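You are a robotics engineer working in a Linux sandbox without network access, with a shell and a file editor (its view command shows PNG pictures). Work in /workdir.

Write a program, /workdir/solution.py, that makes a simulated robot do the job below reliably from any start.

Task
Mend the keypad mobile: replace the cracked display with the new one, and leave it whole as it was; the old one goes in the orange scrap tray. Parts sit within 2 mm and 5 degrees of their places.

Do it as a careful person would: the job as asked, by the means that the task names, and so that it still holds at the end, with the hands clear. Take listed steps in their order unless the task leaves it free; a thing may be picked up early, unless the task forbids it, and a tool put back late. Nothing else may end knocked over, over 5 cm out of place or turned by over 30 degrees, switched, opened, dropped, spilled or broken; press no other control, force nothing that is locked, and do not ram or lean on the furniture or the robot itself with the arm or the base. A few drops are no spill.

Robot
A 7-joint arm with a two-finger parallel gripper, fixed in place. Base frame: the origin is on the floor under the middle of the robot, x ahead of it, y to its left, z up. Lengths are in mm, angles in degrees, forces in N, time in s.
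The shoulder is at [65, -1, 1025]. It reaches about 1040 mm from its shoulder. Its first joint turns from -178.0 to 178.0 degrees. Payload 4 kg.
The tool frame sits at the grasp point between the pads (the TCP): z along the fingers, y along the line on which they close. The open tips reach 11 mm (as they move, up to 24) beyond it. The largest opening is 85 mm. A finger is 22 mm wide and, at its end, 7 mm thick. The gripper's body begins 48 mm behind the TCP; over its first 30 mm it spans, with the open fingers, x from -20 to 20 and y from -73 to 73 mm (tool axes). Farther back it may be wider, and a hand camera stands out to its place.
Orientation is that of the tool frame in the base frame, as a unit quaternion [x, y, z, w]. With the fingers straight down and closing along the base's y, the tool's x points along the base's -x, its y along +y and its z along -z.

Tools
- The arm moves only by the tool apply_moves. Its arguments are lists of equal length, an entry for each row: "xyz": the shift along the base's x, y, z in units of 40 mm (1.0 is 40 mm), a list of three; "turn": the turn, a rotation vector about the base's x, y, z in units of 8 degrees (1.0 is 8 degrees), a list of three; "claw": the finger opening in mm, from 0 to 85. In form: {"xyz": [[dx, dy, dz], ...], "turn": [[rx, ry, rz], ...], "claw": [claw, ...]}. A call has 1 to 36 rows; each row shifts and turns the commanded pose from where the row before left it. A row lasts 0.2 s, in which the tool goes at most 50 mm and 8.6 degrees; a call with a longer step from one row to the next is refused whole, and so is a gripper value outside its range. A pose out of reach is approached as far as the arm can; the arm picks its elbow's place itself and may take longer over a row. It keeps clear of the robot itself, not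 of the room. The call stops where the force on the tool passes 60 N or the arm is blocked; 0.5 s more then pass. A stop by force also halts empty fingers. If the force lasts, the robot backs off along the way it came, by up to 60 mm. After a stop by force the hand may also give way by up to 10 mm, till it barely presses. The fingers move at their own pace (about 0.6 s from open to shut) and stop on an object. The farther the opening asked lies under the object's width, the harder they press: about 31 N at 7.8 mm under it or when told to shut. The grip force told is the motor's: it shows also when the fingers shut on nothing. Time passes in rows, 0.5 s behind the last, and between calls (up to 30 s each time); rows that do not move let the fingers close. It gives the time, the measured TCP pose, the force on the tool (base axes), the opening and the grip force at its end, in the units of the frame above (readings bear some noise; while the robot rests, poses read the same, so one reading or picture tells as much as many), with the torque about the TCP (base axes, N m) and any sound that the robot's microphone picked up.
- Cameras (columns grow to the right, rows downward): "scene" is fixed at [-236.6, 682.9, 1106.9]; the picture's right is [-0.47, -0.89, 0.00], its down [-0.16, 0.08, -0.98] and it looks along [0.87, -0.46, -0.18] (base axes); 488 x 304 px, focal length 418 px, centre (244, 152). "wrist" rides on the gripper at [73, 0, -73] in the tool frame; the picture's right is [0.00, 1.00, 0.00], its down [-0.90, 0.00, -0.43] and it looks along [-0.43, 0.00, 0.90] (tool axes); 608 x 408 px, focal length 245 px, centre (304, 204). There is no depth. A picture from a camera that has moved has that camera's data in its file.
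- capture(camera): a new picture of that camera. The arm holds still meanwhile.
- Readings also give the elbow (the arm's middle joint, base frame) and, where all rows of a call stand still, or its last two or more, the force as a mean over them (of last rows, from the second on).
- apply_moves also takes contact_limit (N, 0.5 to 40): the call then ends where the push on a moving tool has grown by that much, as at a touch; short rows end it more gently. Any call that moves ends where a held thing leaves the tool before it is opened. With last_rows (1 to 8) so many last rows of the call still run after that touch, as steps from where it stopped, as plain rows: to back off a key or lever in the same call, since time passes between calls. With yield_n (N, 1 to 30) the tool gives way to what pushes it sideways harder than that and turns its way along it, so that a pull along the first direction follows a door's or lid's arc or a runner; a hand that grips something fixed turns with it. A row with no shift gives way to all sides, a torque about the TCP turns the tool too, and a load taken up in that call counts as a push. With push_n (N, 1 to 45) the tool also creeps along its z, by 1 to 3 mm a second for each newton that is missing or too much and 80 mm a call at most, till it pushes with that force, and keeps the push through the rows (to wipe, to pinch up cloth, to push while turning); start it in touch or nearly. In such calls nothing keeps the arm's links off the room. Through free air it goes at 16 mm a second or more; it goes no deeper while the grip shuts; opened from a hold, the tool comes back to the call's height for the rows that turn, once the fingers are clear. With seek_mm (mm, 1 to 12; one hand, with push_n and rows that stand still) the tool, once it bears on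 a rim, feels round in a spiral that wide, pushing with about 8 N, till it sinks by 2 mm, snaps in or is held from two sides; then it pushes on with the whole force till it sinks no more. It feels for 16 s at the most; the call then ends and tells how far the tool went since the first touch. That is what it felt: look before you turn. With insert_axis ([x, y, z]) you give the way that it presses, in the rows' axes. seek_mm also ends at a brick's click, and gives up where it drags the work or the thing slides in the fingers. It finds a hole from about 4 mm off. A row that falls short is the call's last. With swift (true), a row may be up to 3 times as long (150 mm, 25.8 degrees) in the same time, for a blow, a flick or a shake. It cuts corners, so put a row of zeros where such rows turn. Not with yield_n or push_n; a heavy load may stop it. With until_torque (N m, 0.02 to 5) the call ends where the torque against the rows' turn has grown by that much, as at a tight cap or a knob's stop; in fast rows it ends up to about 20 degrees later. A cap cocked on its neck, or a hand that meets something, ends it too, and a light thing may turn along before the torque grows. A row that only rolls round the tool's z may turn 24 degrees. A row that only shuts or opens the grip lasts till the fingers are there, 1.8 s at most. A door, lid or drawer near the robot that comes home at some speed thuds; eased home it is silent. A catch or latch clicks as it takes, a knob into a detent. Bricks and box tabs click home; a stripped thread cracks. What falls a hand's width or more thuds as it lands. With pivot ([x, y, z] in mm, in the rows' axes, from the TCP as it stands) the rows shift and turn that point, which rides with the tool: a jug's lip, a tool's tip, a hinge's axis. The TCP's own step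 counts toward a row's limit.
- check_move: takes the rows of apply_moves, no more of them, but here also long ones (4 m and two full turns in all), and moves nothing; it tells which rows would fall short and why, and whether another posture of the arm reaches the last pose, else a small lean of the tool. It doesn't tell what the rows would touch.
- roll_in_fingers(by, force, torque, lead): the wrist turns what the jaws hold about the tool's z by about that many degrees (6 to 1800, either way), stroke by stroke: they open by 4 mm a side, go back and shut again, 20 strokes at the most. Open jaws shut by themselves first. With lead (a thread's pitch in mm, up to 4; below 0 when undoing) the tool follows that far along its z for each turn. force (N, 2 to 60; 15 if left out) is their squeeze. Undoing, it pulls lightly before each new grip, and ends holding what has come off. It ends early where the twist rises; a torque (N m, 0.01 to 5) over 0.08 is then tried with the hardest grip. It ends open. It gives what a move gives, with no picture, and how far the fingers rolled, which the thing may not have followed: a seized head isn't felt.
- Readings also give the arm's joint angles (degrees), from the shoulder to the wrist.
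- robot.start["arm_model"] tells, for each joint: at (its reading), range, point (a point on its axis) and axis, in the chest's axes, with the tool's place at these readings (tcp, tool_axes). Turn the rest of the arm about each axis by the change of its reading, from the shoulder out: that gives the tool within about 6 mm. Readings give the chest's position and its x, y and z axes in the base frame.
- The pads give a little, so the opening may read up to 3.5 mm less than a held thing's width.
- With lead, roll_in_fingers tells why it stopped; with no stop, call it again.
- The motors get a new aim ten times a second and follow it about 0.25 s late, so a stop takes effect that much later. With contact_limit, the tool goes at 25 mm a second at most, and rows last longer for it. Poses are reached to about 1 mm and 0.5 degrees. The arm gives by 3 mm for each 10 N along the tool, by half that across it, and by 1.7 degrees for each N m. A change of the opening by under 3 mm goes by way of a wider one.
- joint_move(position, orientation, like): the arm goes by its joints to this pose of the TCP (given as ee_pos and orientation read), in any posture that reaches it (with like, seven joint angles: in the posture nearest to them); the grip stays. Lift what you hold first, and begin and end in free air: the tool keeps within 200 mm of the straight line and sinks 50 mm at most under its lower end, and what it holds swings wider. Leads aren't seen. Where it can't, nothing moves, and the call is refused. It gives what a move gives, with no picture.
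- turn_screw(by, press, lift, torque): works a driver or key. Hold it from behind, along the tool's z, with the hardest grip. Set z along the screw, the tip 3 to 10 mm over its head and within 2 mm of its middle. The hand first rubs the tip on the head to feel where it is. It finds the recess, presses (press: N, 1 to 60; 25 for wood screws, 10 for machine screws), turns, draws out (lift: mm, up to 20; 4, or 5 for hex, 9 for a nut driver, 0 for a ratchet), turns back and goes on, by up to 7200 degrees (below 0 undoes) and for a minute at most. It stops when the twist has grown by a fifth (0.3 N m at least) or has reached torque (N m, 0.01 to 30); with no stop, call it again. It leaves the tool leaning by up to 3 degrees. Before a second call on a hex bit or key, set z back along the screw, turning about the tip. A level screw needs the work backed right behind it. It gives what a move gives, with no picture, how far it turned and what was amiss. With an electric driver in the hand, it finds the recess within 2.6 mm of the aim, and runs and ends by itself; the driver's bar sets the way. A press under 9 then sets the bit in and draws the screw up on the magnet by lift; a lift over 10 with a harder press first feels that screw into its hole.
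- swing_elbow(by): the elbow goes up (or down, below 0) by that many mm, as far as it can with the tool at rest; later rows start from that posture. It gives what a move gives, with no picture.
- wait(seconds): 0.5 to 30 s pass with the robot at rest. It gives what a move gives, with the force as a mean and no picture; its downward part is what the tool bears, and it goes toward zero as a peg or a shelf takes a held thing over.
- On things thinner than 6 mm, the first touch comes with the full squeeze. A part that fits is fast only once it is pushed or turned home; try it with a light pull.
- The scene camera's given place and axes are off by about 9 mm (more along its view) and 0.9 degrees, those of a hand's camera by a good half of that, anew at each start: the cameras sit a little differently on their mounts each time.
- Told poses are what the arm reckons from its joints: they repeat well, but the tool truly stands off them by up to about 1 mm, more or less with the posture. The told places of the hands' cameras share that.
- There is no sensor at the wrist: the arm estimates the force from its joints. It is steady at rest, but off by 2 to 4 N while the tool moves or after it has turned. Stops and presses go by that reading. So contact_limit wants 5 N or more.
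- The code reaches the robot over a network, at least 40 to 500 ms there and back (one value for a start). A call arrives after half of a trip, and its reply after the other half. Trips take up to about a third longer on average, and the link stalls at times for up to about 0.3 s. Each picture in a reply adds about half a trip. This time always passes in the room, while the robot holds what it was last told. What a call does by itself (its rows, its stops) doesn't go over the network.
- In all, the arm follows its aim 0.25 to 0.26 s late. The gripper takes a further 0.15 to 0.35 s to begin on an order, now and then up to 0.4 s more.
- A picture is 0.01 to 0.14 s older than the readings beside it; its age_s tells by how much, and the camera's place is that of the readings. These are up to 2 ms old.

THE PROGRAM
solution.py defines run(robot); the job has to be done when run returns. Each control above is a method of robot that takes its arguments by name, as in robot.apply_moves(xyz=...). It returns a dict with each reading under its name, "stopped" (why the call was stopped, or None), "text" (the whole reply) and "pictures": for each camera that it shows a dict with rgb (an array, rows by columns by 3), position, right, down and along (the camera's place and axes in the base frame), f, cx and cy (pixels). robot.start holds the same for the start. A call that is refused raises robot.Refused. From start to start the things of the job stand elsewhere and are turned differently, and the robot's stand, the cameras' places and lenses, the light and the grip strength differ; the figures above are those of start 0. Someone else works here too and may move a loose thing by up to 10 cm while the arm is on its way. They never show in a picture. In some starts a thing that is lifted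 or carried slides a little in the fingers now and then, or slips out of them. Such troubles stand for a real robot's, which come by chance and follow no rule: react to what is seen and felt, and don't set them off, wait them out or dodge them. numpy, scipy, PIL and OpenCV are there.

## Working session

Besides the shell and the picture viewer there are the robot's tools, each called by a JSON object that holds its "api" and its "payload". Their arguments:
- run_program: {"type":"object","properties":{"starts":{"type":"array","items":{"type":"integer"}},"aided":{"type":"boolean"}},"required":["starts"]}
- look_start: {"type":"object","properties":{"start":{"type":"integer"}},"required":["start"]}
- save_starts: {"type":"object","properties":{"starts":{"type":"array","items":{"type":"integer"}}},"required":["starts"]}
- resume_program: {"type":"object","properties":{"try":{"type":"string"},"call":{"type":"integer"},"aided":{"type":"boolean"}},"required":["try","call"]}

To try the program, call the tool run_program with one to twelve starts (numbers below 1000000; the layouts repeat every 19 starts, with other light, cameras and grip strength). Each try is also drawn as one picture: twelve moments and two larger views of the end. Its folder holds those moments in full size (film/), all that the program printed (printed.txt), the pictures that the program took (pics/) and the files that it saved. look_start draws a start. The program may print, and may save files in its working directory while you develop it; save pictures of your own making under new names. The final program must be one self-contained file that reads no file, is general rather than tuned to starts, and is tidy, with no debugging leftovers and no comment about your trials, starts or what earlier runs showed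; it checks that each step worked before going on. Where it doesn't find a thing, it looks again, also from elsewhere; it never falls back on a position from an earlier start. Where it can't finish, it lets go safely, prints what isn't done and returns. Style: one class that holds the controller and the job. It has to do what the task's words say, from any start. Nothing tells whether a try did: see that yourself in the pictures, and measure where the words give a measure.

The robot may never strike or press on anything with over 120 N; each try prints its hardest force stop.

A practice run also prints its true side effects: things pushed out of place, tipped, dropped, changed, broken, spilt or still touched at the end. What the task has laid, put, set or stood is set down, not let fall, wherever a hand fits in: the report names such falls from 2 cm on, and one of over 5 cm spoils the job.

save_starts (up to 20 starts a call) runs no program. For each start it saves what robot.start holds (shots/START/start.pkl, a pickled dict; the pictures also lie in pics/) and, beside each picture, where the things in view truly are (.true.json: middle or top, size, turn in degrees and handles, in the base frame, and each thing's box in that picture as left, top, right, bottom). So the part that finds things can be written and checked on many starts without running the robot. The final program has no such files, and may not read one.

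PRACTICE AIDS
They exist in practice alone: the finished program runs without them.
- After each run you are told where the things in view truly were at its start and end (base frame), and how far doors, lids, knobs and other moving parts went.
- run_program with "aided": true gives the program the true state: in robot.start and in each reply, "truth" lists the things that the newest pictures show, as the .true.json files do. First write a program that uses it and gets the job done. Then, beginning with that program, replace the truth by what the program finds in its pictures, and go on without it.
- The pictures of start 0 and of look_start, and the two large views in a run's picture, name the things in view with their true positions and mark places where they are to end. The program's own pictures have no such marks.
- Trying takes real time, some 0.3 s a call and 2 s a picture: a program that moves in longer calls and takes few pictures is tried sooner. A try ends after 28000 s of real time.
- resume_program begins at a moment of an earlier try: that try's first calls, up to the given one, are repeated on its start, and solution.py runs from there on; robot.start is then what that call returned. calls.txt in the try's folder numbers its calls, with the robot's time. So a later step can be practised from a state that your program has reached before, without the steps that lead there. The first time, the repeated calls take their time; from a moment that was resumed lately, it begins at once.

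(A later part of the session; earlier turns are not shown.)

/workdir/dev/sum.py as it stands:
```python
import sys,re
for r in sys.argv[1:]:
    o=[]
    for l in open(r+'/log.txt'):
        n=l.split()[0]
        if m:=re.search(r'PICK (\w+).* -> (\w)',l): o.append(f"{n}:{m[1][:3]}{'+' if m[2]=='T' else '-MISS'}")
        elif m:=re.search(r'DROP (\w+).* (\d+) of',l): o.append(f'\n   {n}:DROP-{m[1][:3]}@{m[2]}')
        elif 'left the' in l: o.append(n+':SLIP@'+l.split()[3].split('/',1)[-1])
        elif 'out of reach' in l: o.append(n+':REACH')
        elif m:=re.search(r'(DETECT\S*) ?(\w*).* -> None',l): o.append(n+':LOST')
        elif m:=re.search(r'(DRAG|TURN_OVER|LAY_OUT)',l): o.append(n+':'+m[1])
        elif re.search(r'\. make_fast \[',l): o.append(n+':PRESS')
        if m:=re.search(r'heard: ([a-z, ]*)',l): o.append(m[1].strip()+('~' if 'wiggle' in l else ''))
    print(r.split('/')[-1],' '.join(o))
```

{"api": "run_program", "payload": {"starts": [0,1,3,5,6,7], "aided": true}}

```text
start 0: the program ran to its end; ended at 522 s after 466 calls; force stops 0; side effects: none; picture: runs/018_start0/film.png
truly, at the start (base frame, mm): new display middle [605.0, 236.0, 815.0], turned -57.0 degrees; keypad phone middle [506.0, 392.0, 821.0], turned -45.0 degrees; black keypad middle [486.0, 412.0, 827.0], turned -45.0 degrees; red front cover middle [506.0, 392.0, 827.0], turned -45.0 degrees; cracked display middle [524.0, 374.0, 826.0], turned -45.0 degrees
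truly, at the end (base frame, mm): new display middle [524.0, 374.0, 826.0], turned -45.0 degrees; keypad phone middle [506.0, 392.0, 821.0], turned -45.0 degrees; black keypad middle [486.0, 412.0, 827.0], turned -45.0 degrees; red front cover middle [506.0, 392.0, 827.0], turned -45.0 degrees; keypad phone leaflet middle [618.0, 505.0, 933.0], turned -45.0 degrees; display rest middle [607.0, 237.0, 806.0], turned -56.0 degrees; orange scrap tray middle [716.0, 178.0, 811.0], turned -45.0 degrees; screen warmer middle [785.0, 629.0, 839.0], turned 135.0 degrees
truly, parts that move: glass cleaner trigger turns from 0 (shut) to 20 (open) degrees: -0 at the start, -0 to -0 on the way, -0 at the end
The display is replaced and the phone is closed.

start 1: the program ran to its end; ended at 1183 s after 989 calls; force stops 0; side effects: none; picture: runs/018_start1/film.png
truly, at the start (base frame, mm): new display middle [539.0, 265.0, 815.0], turned -62.0 degrees; keypad phone middle [435.0, 392.0, 821.0], turned -45.0 degrees; black keypad middle [416.0, 412.0, 827.0], turned -45.0 degrees; red front cover middle [435.0, 392.0, 827.0], turned -45.0 degrees; cracked display middle [453.0, 374.0, 826.0], turned -45.0 degrees; scrap top [643.0, 177.0, 804.0], turned -45.0 degrees; orange scrap tray middle [643.0, 177.0, 811.0], turned -45.0 degrees; display rest middle [539.0, 265.0, 806.0], turned -62.0 degrees
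truly, at the end (base frame, mm): new display middle [453.0, 374.0, 826.0], turned -45.0 degrees; keypad phone middle [435.0, 392.0, 821.0], turned -45.0 degrees; black keypad middle [416.0, 412.0, 827.0], turned -45.0 degrees; red front cover middle [435.0, 392.0, 827.0], turned -45.0 degrees; cracked display middle [643.0, 178.0, 806.0], turned -45.0 degrees; scrap top [644.0, 177.0, 804.0], turned -45.0 degrees; keypad phone leaflet middle [547.0, 505.0, 933.0], turned -45.0 degrees; display rest middle [509.0, 247.0, 806.0], turned -58.0 degrees; orange scrap tray middle [644.0, 177.0, 811.0], turned -45.0 degrees; screen warmer middle [714.0, 629.0, 839.0], turned 135.0 degrees
truly, parts that move: glass cleaner trigger turns from 0 (shut) to 20 (open) degrees: -0 at the start, -0 to -0 on the way, -0 at the end
The display is replaced and the phone is closed.

start 3: the program ran to its end; ended at 603 s after 453 calls; force stops 0; side effects: none; picture: runs/018_start3/film.png
truly, at the start (base frame, mm): new display middle [511.0, 380.0, 815.0], turned -21.0 degrees; keypad phone middle [400.0, 499.0, 821.0], turned -45.0 degrees; black keypad middle [380.0, 518.0, 827.0], turned -45.0 degrees; red front cover middle [400.0, 499.0, 827.0], turned -45.0 degrees; cracked display middle [418.0, 480.0, 826.0], turned -45.0 degrees; scrap top [608.0, 283.0, 804.0], turned -45.0 degrees; orange scrap tray middle [608.0, 283.0, 811.0], turned -45.0 degrees; display rest middle [511.0, 380.0, 806.0], turned -21.0 degrees
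truly, at the end (base frame, mm): new display middle [418.0, 480.0, 826.0], turned -45.0 degrees; keypad phone middle [400.0, 499.0, 821.0], turned -45.0 degrees; black keypad middle [380.0, 518.0, 827.0], turned -45.0 degrees; steel screen frame middle [354.0, 508.0, 821.0], turned -68.0 degrees; red front cover middle [218.0, 658.0, 803.0], turned -45.0 degrees; cracked display middle [609.0, 286.0, 806.0], turned -45.0 degrees; scrap top [609.0, 284.0, 804.0], turned -45.0 degrees; display rest middle [511.0, 380.0, 806.0], turned -20.0 degrees; orange scrap tray middle [609.0, 284.0, 811.0], turned -45.0 degrees; keypad phone leaflet middle [512.0, 611.0, 933.0], turned -45.0 degrees; warmer plug middle [757.0, 445.0, 844.0], turned 135.0 degrees; warmer cord middle [789.0, 547.0, 817.0]; glass cleaner trigger middle [880.0, 364.0, 1025.0], turned to -0.0 degrees (shut 0.0, open 20.0); glass cleaner middle [913.0, 347.0, 935.0], turned -26.0 degrees; screen warmer middle [679.0, 735.0, 839.0], turned 135.0 degrees
truly, parts that move: glass cleaner trigger turns from 0 (shut) to 20 (open) degrees: -0 at the start, -0 to -0 on the way, -0 at the end
Stopped: the frame cannot be made out. Not done: snap the frame on, snap the cover on.

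start 5: the program ran to its end; ended at 906 s after 553 calls; force stops 0; side effects: none; picture: runs/018_start5/film.png
truly, at the start (base frame, mm): new display middle [571.0, 270.0, 815.0], turned -48.0 degrees; keypad phone middle [435.0, 392.0, 821.0], turned -45.0 degrees; black keypad middle [416.0, 412.0, 827.0], turned -45.0 degrees; red front cover middle [435.0, 392.0, 827.0], turned -45.0 degrees; cracked display middle [453.0, 374.0, 826.0], turned -45.0 degrees; scrap top [643.0, 177.0, 804.0], turned -45.0 degrees; display rest middle [571.0, 270.0, 806.0], turned -48.0 degrees; orange scrap tray middle [643.0, 177.0, 811.0], turned -45.0 degrees
truly, at the end (base frame, mm): new display middle [453.0, 374.0, 826.0], turned -45.0 degrees; keypad phone middle [435.0, 392.0, 821.0], turned -45.0 degrees; black keypad middle [454.0, 386.0, 831.0], turned -43.0 degrees; steel screen frame middle [288.0, 448.0, 801.0], turned -45.0 degrees; red front cover middle [255.0, 552.0, 803.0], turned -45.0 degrees; cracked display middle [644.0, 180.0, 806.0], turned -45.0 degrees; scrap top [644.0, 178.0, 804.0], turned -45.0 degrees; keypad phone leaflet middle [547.0, 505.0, 933.0], turned -45.0 degrees; display rest middle [571.0, 270.0, 806.0], turned -48.0 degrees
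truly, parts that move: glass cleaner trigger turns from 0 (shut) to 20 (open) degrees: -0 at the start, -0 to -0 on the way, -0 at the end
Stopped: the new display is nowhere to be seen. Not done: snap the frame on, snap the cover on.

start 6: the program ran to its end; ended at 553 s after 483 calls; force stops 0; side effects: none; picture: runs/018_start6/film.png
truly, at the start (base frame, mm): new display middle [510.0, 180.0, 815.0], turned -41.0 degrees; keypad phone middle [435.0, 322.0, 821.0], turned -45.0 degrees; black keypad middle [416.0, 341.0, 827.0], turned -45.0 degrees; red front cover middle [435.0, 322.0, 827.0], turned -45.0 degrees; cracked display middle [453.0, 303.0, 826.0], turned -45.0 degrees; scrap top [643.0, 106.0, 804.0], turned -45.0 degrees; display rest middle [510.0, 180.0, 806.0], turned -41.0 degrees; orange scrap tray middle [643.0, 106.0, 811.0], turned -45.0 degrees
truly, at the end (base frame, mm): new display middle [453.0, 303.0, 826.0], turned -45.0 degrees; keypad phone middle [435.0, 322.0, 821.0], turned -45.0 degrees; black keypad middle [416.0, 341.0, 827.0], turned -45.0 degrees; red front cover middle [435.0, 322.0, 827.0], turned -45.0 degrees; cracked display middle [641.0, 107.0, 806.0], turned -45.0 degrees; scrap top [643.0, 106.0, 804.0], turned -45.0 degrees; keypad phone leaflet middle [555.0, 417.0, 933.0], turned -45.0 degrees; display rest middle [510.0, 180.0, 806.0], turned -41.0 degrees; orange scrap tray middle [643.0, 106.0, 811.0], turned -45.0 degrees; screen warmer middle [714.0, 559.0, 839.0], turned 135.0 degrees; warmer plug middle [792.0, 269.0, 844.0], turned 135.0 degrees; warmer cord middle [824.0, 370.0, 817.0]
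The display is replaced and the phone is closed.

start 7: the program ran to its end; ended at 637 s after 470 calls; force stops 0; side effects: none; picture: runs/018_start7/film.png
truly, at the start (base frame, mm): new display middle [557.0, 363.0, 815.0], turned -38.0 degrees; keypad phone middle [470.0, 499.0, 821.0], turned -45.0 degrees; black keypad middle [451.0, 518.0, 827.0], turned -45.0 degrees; red front cover middle [470.0, 499.0, 827.0], turned -45.0 degrees; cracked display middle [489.0, 480.0, 826.0], turned -45.0 degrees; scrap top [679.0, 283.0, 804.0], turned -45.0 degrees; display rest middle [557.0, 363.0, 806.0], turned -38.0 degrees; orange scrap tray middle [679.0, 283.0, 811.0], turned -45.0 degrees
truly, at the end (base frame, mm): new display middle [489.0, 480.0, 826.0], turned -45.0 degrees; keypad phone middle [470.0, 499.0, 821.0], turned -45.0 degrees; black keypad middle [451.0, 518.0, 827.0], turned -45.0 degrees; red front cover middle [470.0, 499.0, 827.0], turned -45.0 degrees; cracked display middle [678.0, 285.0, 806.0], turned -45.0 degrees; scrap top [679.0, 283.0, 804.0], turned -45.0 degrees; keypad phone leaflet middle [582.0, 611.0, 933.0], turned -45.0 degrees; display rest middle [556.0, 362.0, 806.0], turned -38.0 degrees; orange scrap tray middle [679.0, 283.0, 811.0], turned -45.0 degrees; warmer plug middle [827.0, 445.0, 844.0], turned 135.0 degrees
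truly, parts that move: glass cleaner trigger turns from 0 (shut) to 20 (open) degrees: -0 at the start, -0 to -0 on the way, -0 at the end
The display is replaced and the phone is closed.
```

```bash
cd /workdir && python3 dev/sum.py runs/018* | cut -c1-260
```

```text
018_start0 pop 64:cov+ 
   64:DROP-cov@142 87:cov+ pop 120:fra+ 
   120:DROP-fra@19 142:fra+ 171:cra+ 
   171:DROP-cra@116 203:cra+ 239:new+ 
   241:DROP-new@84 269:new+ 314:fra+ 
   316:DROP-fra@61 340:SLIP@carry/travel 340:fra-MISS 355:fra+ snap pop 378:PRESS snap 400:cov+ 
   402:DROP-cov@71 431:cov+ snap 458:PRESS
018_start1 pop 73:cov+ 
   73:DROP-cov@42 99:cov+ pop 135:fra+ 
   135:DROP-fra@37 161:fra+ 190:cra+ 
   190:DROP-cra@154 203:LOST 209:LOST 215:LOST 221:LOST 236:cra-MISS 246:cra-MISS 257:DRAG 277:cra+ 284:LAY_OUT 301:cra+ 342:new+ 
   344:DROP-new@113 367:new+ 399:fra+ 
   401:DROP-fra@59 409:LOST 431:fra+ snap~ pop 470:PRESS snap pop 488:fra+ snap pop 516:PRESS snap pop 535:fra+ 542:LAY_OUT 564:fra+ 
   566:DROP-fra@52 591:fra+ snap~ pop 617:PRESS snap pop 634:fra+ snap pop 657:PRESS snap pop 677:fra+ 684:LAY_OUT 706:fra+ 
   708:DROP-fra@129 716:LOST 728:LOST 734:LOST 740:LOST 746:LOST 758:LOST 770:LOST 776:LOST 800:fra+ 807:LAY_OUT 823:fra+ 860:SLIP@release 876:fra+ snap~ 901:PRESS 923:cov+ 
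   925:DROP-cov@99 948:cov+ snap~ 981:PRESS
018_start3 pop 65:cov+ 
   65:DROP-cov@189 90:cov+ pop 128:fra+ 
   128:DROP-fra@61 152:fra+ 182:cra+ 
   182:DROP-cra@96 210:cra+ 245:new+ 
   247:DROP-new@96 271:new+ 305:fra+ 
   307:DROP-fra@87 315:LOST 321:LOST 327:LOST 333:LOST 339:LOST 346:REACH 351:LOST 357:LOST 363:LOST 369:LOST 375:LOST 381:LOST 393:LOST 399:LOST 405:LOST 417:LOST 429:LOST 435:LOST 441:LOST 447:LOST
018_start5 pop 65:cov+ 
   65:DROP-cov@153 88:cov+ pop 125:fra+ 
   125:DROP-fra@49 147:fra+ 176:cra+ 
   176:DROP-cra@62 204:cra+ 239:new+ 
   241:DROP-new@101 264:new+ 309:fra+ 
   311:DROP-fra@107 pop 334:fra+ 385:fra+ 439:SLIP@pick/grip 440:fra-MISS 440:LAY_OUT 466:fra+ 473:LAY_OUT 480:LOST 486:LOST 492:LOST 498:LOST 504:LOST 510:LOST 516:LOST 522:LOST 528:LOST 534:LOST 540:LOST 546:LOST 552:LOST
018_start6 pop 68:cov+ 
   68:DROP-cov@189 91:cov+ pop 125:fra+ 
   125:DROP-fra@73 148:fra+ 178:cra+ 
   178:DROP-cra@101 209:cra+ 216:LAY_OUT 232:cra+ 267:new+ 
   269:DROP-new@85 293:new+ 331:fra+ 
   333:DROP-fra@56 356:fra+ snap pop 392:PRESS snap 415:cov+ 
   417:DROP-cov@103 447:cov+ snap 475:PRESS
018_start7 pop 64:cov+ 
   64:DROP-cov@122 87:cov+ pop 121:fra+ 
   121:DROP-fra@62 144:fra+ 178:cra+ 
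   178:DROP-cra@103 211:cra+ 218:LAY_OUT 234:cra+ 270:new+ 
   272:DROP-new@91 296:new+ 336:fra+ 
   338:DROP-fra@72 346:LOST 352:LOST 378:fra+ snap 411:PRESS 434:cov+ 
   436:DROP-cov@204 snap 462:PRESS
```

```bash
cd /workdir && wc dev/main.py && sed -n 1,420p dev/main.py
```

```text
  920  5640 46674 dev/main.py
"""Replace the cracked display of a keypad phone.

The front cover and the steel frame are pulled off and laid on the bench, the
cracked display goes into the scrap tray, the new one into its seat, and frame
and cover are snapped back on. Things are found by fitting their outlines to
the wrist camera's pictures; that camera is first calibrated on the phone.

Poses are 4 x 4 matrices in mm. A thing's frame lies in the middle of its top
face, with x towards the phone's earpiece and z up.
"""
import re
from functools import cache
from types import SimpleNamespace

import cv2
import numpy as np
from numpy.linalg import inv, norm
from scipy.spatial.transform import Rotation

# Weights of R, G and B whose sum is higher inside an outline than outside it.
RED, NOT_RED = (1, -1, 0), (-1, 1, 0)
YELLOW, ORANGE = (0.5, 0.5, -1), (1, 0, -1)
DARK, ANY_COLOUR = (-0.4, -0.4, -0.2), (0, 0, 0)

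# An outline is a list of rectangles: x from, x to, half width, z, corner radius, colour and
# the height of the wall under the edge (below zero where that wall faces inwards).
DISPLAY_OUTLINE = [(-22.0, 22.0, 17.0, 0, 2, ANY_COLOUR, 3.2),
                   (-17.0, 20.4, 15.4, 0, 2, DARK, 0),
                   (-21.3, -18.4, 10.0, 0, 2, ORANGE, 0)]
OUTLINES = {
    "phone": [(-55.9, 55.9, 23.4, 0, 9, RED, 0),
              (-49.2, -4.5, 18.2, 0, 3, NOT_RED, 0),
              (9.0, 46.3, 15.3, 0, 3, NOT_RED, 0),
              (-77.9, 77.9, 37.9, -23.1, 4, YELLOW, 0)],
    "cover": [(-55.9, 55.9, 23.4, 0, 9, RED, 5.6),
              (-49.2, -4.5, 18.2, 0, 3, NOT_RED, -1.5),
              (9.0, 46.3, 15.3, 0, 3, NOT_RED, -1.5)],
    "frame": [(-23.5, 23.5, 18.5, 0, 2, ANY_COLOUR, 2.8),
              (-17.4, 20.8, 15.8, 0, 2, ANY_COLOUR, 0)],
    "cracked display": DISPLAY_OUTLINE,
    "new display": DISPLAY_OUTLINE,
    "cover's back": [(-55.9, 55.9, 23.4, 0, 9, RED, 5.6),
                     (-49.2, -4.5, 18.2, -4.1, 3, NOT_RED, -1.5),
                     (9.0, 46.3, 15.3, -4.1, 3, NOT_RED, -1.5)],
    "frame's back": [(-23.5, 23.5, 18.5, 0, 2, ANY_COLOUR, 2.8),
                     (-17.4, 20.8, 15.8, -1.3, 2, ANY_COLOUR, 0)],
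    "display's back": DISPLAY_OUTLINE[:1],
}
SIZES = {"cover": (112, 47, 5.6), "frame": (47, 37, 2.8), "cracked display": (44, 34, 3.2),
         "new display": (44, 34, 3.2), "tray": (100, 80, 22)}
# Where a part's top face sits in the phone: along the phone, and over the bench.
SEATS = {"cover": (0, 29.6), "frame": (26, 27.8), "cracked display": (26, 27.2),
         "new display": (26, 27.2)}
# Heights over the bench.
TRAY_FLOOR, REST, HOVER, SURVEY = 4.0, 13.0, 60.0, 125.0
# The strip of bench, across the phone, in which the hand has room to work.
LANE = (-72.0, 15.0)
# Where parts are laid down if the bench is bare there: along and across the phone.
COVER_SPOT, FRAME_SPOT, SPARE_SPOT = (-240, -15), (-125, -15), (-150, -65)

FINGERS_DOWN = np.diag([-1.0, 1.0, -1.0, 1.0])
SHOULDER = np.array([60.0, 0.0, 1025.0])
WRIST_TO_TCP, WRIST_REACH = 310.0, 726.0
FINGER_WIDTH, GENTLE_GRIP = 22.0, 14.0

# How far a fit may stray from its guess: x, y, z in mm and the turns in degrees.
LYING = (20, 20, 0.02, 0.02, 0.02, 20)
LEVEL = (20, 20, 20, 0.02, 0.02, 20)
FREE = (20, 20, 10, 25, 25, 20)
GRIPPED = (10, 0.3, 0.02, 0.02, 0.02, 0.5)
SHIFTED = (10, 0.01, 0.02, 0.02, 0.02, 0.02)
SLID = (10, 0.01, 5, 0.02, 15, 0.02)


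def pose(shift=(0, 0, 0), turn=(0, 0, 0)):
    matrix = np.eye(4)
    matrix[:3, :3] = cv2.Rodrigues(np.radians(np.array(turn, float)))[0]
    matrix[:3, 3] = shift
    return matrix


def turn_of(matrix):
    return Rotation.from_matrix(matrix[:3, :3]).as_rotvec(degrees=True)


def yaw_of(matrix):
    return np.degrees(np.arctan2(matrix[1, 0], matrix[0, 0]))


def tilt_of(matrix):
    return np.degrees(np.arccos(min(1.0, abs(matrix[2, 2]))))


def distance(first, second):
    return norm(first[:2, 3] - second[:2, 3])


def raised(matrix, by):
    return pose((0, 0, by)) @ matrix


def levelled(matrix, z):
    return pose((*matrix[:2, 3], z), (0, 0, yaw_of(matrix)))


def is_handy(heading):
    """Whether the wrist can be turned by this much from the phone's direction."""
    return (heading + 142) % 360 < 190


def tip_length(opening):
    """How far the fingertips reach beyond the TCP; they swing on 57.5 mm links."""
    return np.sqrt(57.5 ** 2 - (opening / 2 - 5.5) ** 2) - 33.0


@cache
def outline_of(shape, spacing=2.0):
    """Points along a shape's outline, each with its outward normal, colour, wall and rectangle."""
    rows = []
    for ring, (x0, x1, half, z, corner, colour, wall) in enumerate(OUTLINES[shape]):
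        along = np.linspace(x0 + corner, x1 - corner, max(0, int((x1 - x0 - 2 * corner) / spacing)))
        across = np.linspace(corner - half, half - corner, int(2 * (half - corner) / spacing))
        for side, end in ((-1, x0), (1, x1)):
            rows += [(x, side * half, z, 0, side, 0, *colour, wall, ring) for x in along]
            rows += [(end, y, z, side, 0, 0, *colour, wall, ring) for y in across]
    rows = np.array(rows, float)
    return SimpleNamespace(points=rows[:, :3], normals=rows[:, 3:6], colours=rows[:, 6:9],
                           walls=rows[:, 9], rings=rows[:, 10])


def robust_solve(misfit, values, spread, scale):
    """Gauss-Newton steps on pixel errors, with outliers damped and the values drawn to zero."""
    prior = np.diag(1 / np.square(spread, dtype=float))
    errors = misfit(values)
    slope = np.array([(misfit(values + step) - errors) / 1e-4
                      for step in 1e-4 * np.eye(len(values))])
    change = np.zeros(len(values))
    for _ in range(6):
        weighted = slope / (1 + ((errors + change @ slope) / scale) ** 2)
        change = -np.linalg.solve(weighted @ slope.T + prior, weighted @ errors + prior @ values)
    return values + change


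class PhoneRepair:
    """The arm's controller, its sight and the repair. A step that fails raises RuntimeError."""

    def __init__(self, robot):
        self.robot = robot
        self.reply = robot.start
        self.aim = self.tool            # the commanded pose of the TCP
        self.claw = 85.0                # the commanded opening
        self.squeeze = 4.5              # how far under a part's width gives a gentle grip
        self.snapped = False            # whether a catch was heard to take since the last pick
        self.camera_error = np.zeros(7)  # shift, turn and zoom of the wrist camera
        self.bench = None               # frame on the bench under the phone's middle
        self.places = {}                # where each thing was last seen or left
        self.spots = {}                 # where each part may be put aside
        self.overturned = {}            # whether each part lies on its face
        self.misses = 0                 # grasps in a row that took nothing
        self.held = None                # the name of the part in the fingers
        self.in_hand = None             # its pose in the tool frame
        self.span = None                # and its width between the fingers

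    # ------------------------------------------------------------------ the job

    def run(self):
        steps = [
            ("find the phone", self.find_phone),
            ("calibrate the camera", self.calibrate),
            ("find the new display and the tray", self.find_supplies),
            ("take the cover off", self.take_off, "cover", COVER_SPOT),
            ("take the frame off", self.take_off, "frame", FRAME_SPOT),
            ("scrap the cracked display", self.scrap_display),
            ("fit the new display", self.mount_display),
            ("snap the frame on", self.mount_frame),
            ("snap the cover on", self.mount_cover)]
        for index, (_, step, *arguments) in enumerate(steps):
            try:
                step(*arguments)
            except (RuntimeError, self.robot.Refused) as trouble:
                left = ", ".join(title for title, *_ in steps[index:])
                print(f"Stopped: {trouble}. Not done: {left}.")
                break
        else:
            print("The display is replaced and the phone is closed.")
        self.withdraw()

    def take_off(self, name, spot):
        self.spots[name] = self.free_spot(name, spot)
        self.transfer(name, self.put_aside, self.is_aside)

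    def scrap_display(self):
        self.transfer("cracked display", self.put_in_tray, self.is_in_tray)

    def mount_display(self):
        self.transfer("new display", self.lay_in_seat, self.is_seated)

    def mount_frame(self):
        self.transfer("frame", self.snap_on, self.make_fast, self.mount_display)

    def mount_cover(self):
        self.transfer("cover", self.snap_on, self.make_fast, self.mount_frame)

    def transfer(self, name, put, done, check_beneath=None):
        """Pick a part up wherever it lies and put it away, until it is seen in its place."""
        attempts = 0
        for _ in range(16):
            self.locate(name)
            if done(name):
                return
            if self.misses % 3 == 2 and distance(self.places[name], self.seat(name)) > 25:
                self.drag(name)
            elif self.overturned[name] and name != "cracked display":
                self.turn_over(name)
            elif self.grip_angle(name):
                self.lay_out(name)
            elif attempts >= 3 and check_beneath:
                if self.lay_out(name):
                    attempts = 0
                    check_beneath()
            elif self.pick(name):
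                attempts += 1
                put(name)
        raise RuntimeError(f"the {name} could not be brought to its place")

    def withdraw(self):
        """Set down what is still held and lift the hand clear."""
        if self.bench is None:
            return
        if self.held:
            self.touch(80)
            self.release()
        self.rise(SURVEY)

    # --------------------------------------------------------------- setting up

    def find_phone(self):
        """Look round from high up, beginning where the arm stands."""
        x, y = self.aim[:2, 3] - SHOULDER[:2]
        first = np.degrees(np.arctan2(y, x))
        self.move(raised(self.aim, 1130 - self.aim[2, 3]), claw=85)
        for swing in (0, 35, -35, 70, -70, 18, -18, 105, -105):
            bearing = np.clip(first + swing, -150, 150)
            lookout = pose(SHOULDER, (0, 0, bearing)) @ pose((470, 0, 105), (0, 0, -35)) @ FINGERS_DOWN
            self.change_posture(lookout, [bearing, 20, 0, 70, 0, 90, 145])
            phone = self.spot_phone(self.look())
            if phone is not None:
                self.move(phone @ pose((30, -50, 170)) @ FINGERS_DOWN)
                phone = self.spot_phone(self.look())
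            if phone is not None:
                self.bench = raised(phone, -SEATS["cover"][1])
                return
            self.move(raised(self.aim, 1130 - self.aim[2, 3]))
        raise RuntimeError("the phone is nowhere to be seen")

    def spot_phone(self, view):
        """The red patch that fits the cover and its yellow holder; its size tells its distance."""
        red, green, blue = view.image.transpose(2, 0, 1)
        mask = (red > 1.4 * green + 8) & (red > 1.25 * blue) & (red - green > 1.5 * (green - blue))
        mask = cv2.morphologyEx(mask.astype(np.uint8), cv2.MORPH_CLOSE, np.ones((5, 5), np.uint8))
        camera = self.camera(view)
        fits = []
        for contour in cv2.findContours(mask, cv2.RETR_EXTERNAL, cv2.CHAIN_APPROX_NONE)[0]:
            rays = np.c_[(contour[:, 0] - view.centre) / view.f, np.ones(len(contour))] @ camera[:3, :3].T
            if len(contour) < 60 or rays[:, 2].max() > -0.2:
                continue
            middle, sides, yaw = cv2.minAreaRect((-rays[:, :2] / rays[:, 2:]).astype(np.float32))
            yaw += 90 * (sides[1] > sides[0])
            for length in (106, 109, 112):
                centre = camera[:3, 3] + np.array([*middle, -1]) * length / max(sides)
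                fits += [self.fit([view], "phone", pose(centre, (0, 0, yaw + flip)), LEVEL, 5)
                         for flip in (0, 180)]
        best = max(fits, key=lambda fit: fit.score, default=None)
        return levelled(best.pose, best.pose[2, 3]) if best and best.score > 0.6 else None

    def calibrate(self):
        """Measure the bench's height by touch, and the camera's error and the phone's place by sight."""
        views = []
        for shift, yaw in (((0, -25, 125), 0), ((0, 0, 80), 65), ((0, 0, 80), 30),
                           ((-20, -5, 75), -35), ((35, 0, 70), 5), ((0, 0, 65), -4)):
            self.move(self.bench @ pose(shift, (0, 0, yaw)) @ FINGERS_DOWN)
            views.append(self.look())
        self.adjust(views, 0.01)
        self.travel(self.free_spot("frame", FRAME_SPOT) @ FINGERS_DOWN, claw=40)
        self.move(raised(self.aim, -15))
        if not self.touch(50):
            raise RuntimeError("the bench was not felt where it was seen")
        felt = self.tool[2, 3] - tip_length(self.reply["width"]) - self.bench[2, 3]
        self.bench = raised(self.bench, felt)
        self.camera_error[:3] += felt * views[0].told[2, :3]
        self.rise(HOVER)
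        if self.adjust(views, 10) < 0.6:
            raise RuntimeError("the pictures of the phone do not agree")
        self.places = {name: self.seat(name) for name in ("cover", "frame", "cracked display")}

    def adjust(self, views, trust_in_height):
        """Fit the camera's error and the phone's pose to all views; gives the share of edges that fit."""
        outline = outline_of("phone")
        guess = self.seat("cover")
        values = np.r_[self.camera_error, np.zeros(6)]
        spread = [6, 6, 10, 1, 1, 1, 0.004, 20, 20, 0.1 / trust_in_height, 0.05, 0.05, 5]

        def misfit(values):
            self.camera_error = values[:7]
            return self.edge_errors(edges, guess @ pose(values[7:10], values[10:]))

        for reach in (12, 8, 5, 3, 2, 2):
            phone = guess @ pose(values[7:10], values[10:])
            edges = [self.find_edges(view, phone, outline, reach) for view in views]
            values = robust_solve(misfit, values, spread, reach / 4)
            errors = misfit(values)
        phone = guess @ pose(values[7:10], values[10:])
        self.bench = levelled(phone, phone[2, 3] - SEATS["cover"][1])
        return np.sum(abs(errors) < 0.8) / (len(views) * len(outline.points))

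    def find_supplies(self):
        """Make sure of the new display and the tray before the phone is opened."""
        for name in ("new display", "tray"):
            self.places[name] = self.places.get("new display", self.bench) @ pose((130, 0, 0))
            self.search(name)

    def seat(self, name):
        along, height = SEATS[name]
        return self.bench @ pose((along, 0, height))

    # ----------------------------------------------------------- handling parts

    def pick(self, name, lean=0.0, along=0.0):
        """Grip a part by two opposite sides and lift it level; tells whether it came along."""
        place, angle, thickness = self.places[name], self.grip_angle(name), SIZES[name][2]
        span = SIZES[name][angle % 180 == 0]
        clipped = name in ("cover", "frame") and self.is_seated(name)
        # The rounded tips hold a thin part only if they reach down to its underside.
        if name == "cover":
            depth = thickness - (1.0 if clipped else -0.5)
        elif tilt_of(place) < 8 and REST - 2 < self.underside(name) < REST + 5:
            depth = thickness + 0.8
        else:
            depth = thickness + (2.3 if clipped or tilt_of(place) > 8 else 1.8)
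        hold = place @ pose((along, 0, -depth), (0, 0, angle))
        slope = -np.degrees(np.arcsin(hold[2, 0]))
        lean += np.clip(slope, -30, 30) - slope
        corner = FINGER_WIDTH / 2 * abs(np.sin(np.radians(lean)))
        grasp = hold @ pose((0, 0, corner), (0, lean, 0)) @ pose((0, 0, tip_length(span))) @ FINGERS_DOWN

        self.misses += 1
        self.travel(grasp, claw=span + 7)
        self.descend(raised(grasp, 3), tolerance=0.6)
        gentle = span - self.squeeze
        if norm(self.tool[:3, 3] - grasp[:3, 3]) < 5:
            self.move(raised(self.aim, max(-4, grasp[2, 3] - self.tool[2, 3])))
            self.grip(gentle)
        if abs(self.reply["width"] - span) > 1.5:
            self.grip(max(span + 7, self.reply["width"] + 3))
            return False
        self.squeeze = np.clip(self.squeeze * GENTLE_GRIP / (self.reply["finger_force"] + 0.1), 2.8, 6)
        if clipped:
            self.grip(span - 12)
        self.held, self.span, self.snapped = name, span, False
        self.in_hand = inv(grasp) @ place
        self.in_hand[:3, 3] = (inv(self.tool) @ place)[:3, 3] * (1, 0, 1)
        self.move(raised(self.aim, 8), step=1.5)
        if self.held:
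            self.misses = 0
            self.claw = gentle
        return self.carry(levelled(place, 0))

    def grip_angle(self, name):
        """The hand's turn against a part: 0 or 180 takes it by its sides, 90 or 270 by its ends."""
        place = inv(self.bench) @ self.places[name]
        by_ends = abs(place[2, 1]) > max(0.12, 2 * abs(place[2, 0]))
        if self.misses % 6 >= 3 and distance(self.places[name], self.seat(name)) > 25:
            by_ends = not by_ends
        angle = 90 if by_ends and name != "cover" else 0
        return angle if is_handy(yaw_of(place) + angle) else angle + 180

    def check_hold(self, spread):
        """Whether the part is still in the fingers; measures anew how it sits there."""
        views = [self.look()]
        if not self.held:
            return False
        expected = self.tool @ self.in_hand
        best = self.fit(views, self.held, expected, spread, 3)
        others = [self.fit(views, self.held, expected @ pose((slide, 0, 0), (0, pitch, 0)), SLID, 4)
                  for slide in range(-12, 13, 3) for pitch in (-16, -8, 0, 8, 16)]
        other = max(others, key=lambda fit: fit.score)
        if other.score > best.score + 0.12:
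            best = other
        self.in_hand = inv(self.tool) @ best.pose
        return True

    def let_go(self):
        """Note that the part has left the fingers, and where."""
        self.places[self.held] = self.tool @ self.in_hand
        self.held = None

    def release(self):
        if self.held:
            self.let_go()
            self.grip(self.reply["width"] + 5)
        self.move(raised(self.aim, 12), step=3)

    def carry(self, place):
        """Bring the held part over a place, low over the bench; tells whether it arrived."""
        if self.held:
            self.travel(place @ inv(self.in_hand))
        return self.held is not None

    def carry_to_seat(self, name):
        return self.check_hold(GRIPPED) and self.carry(self.seat(name)) and self.check_hold(SHIFTED)

    def set_down(self, name, ground):
        place = raised(ground, SIZES[name][2])
        if self.carry(place):
            self.descend(raised(place, 3) @ inv(self.in_hand), tolerance=3)
            if self.held:
                self.touch(10)
            self.release()

    def put_aside(self, name):
```

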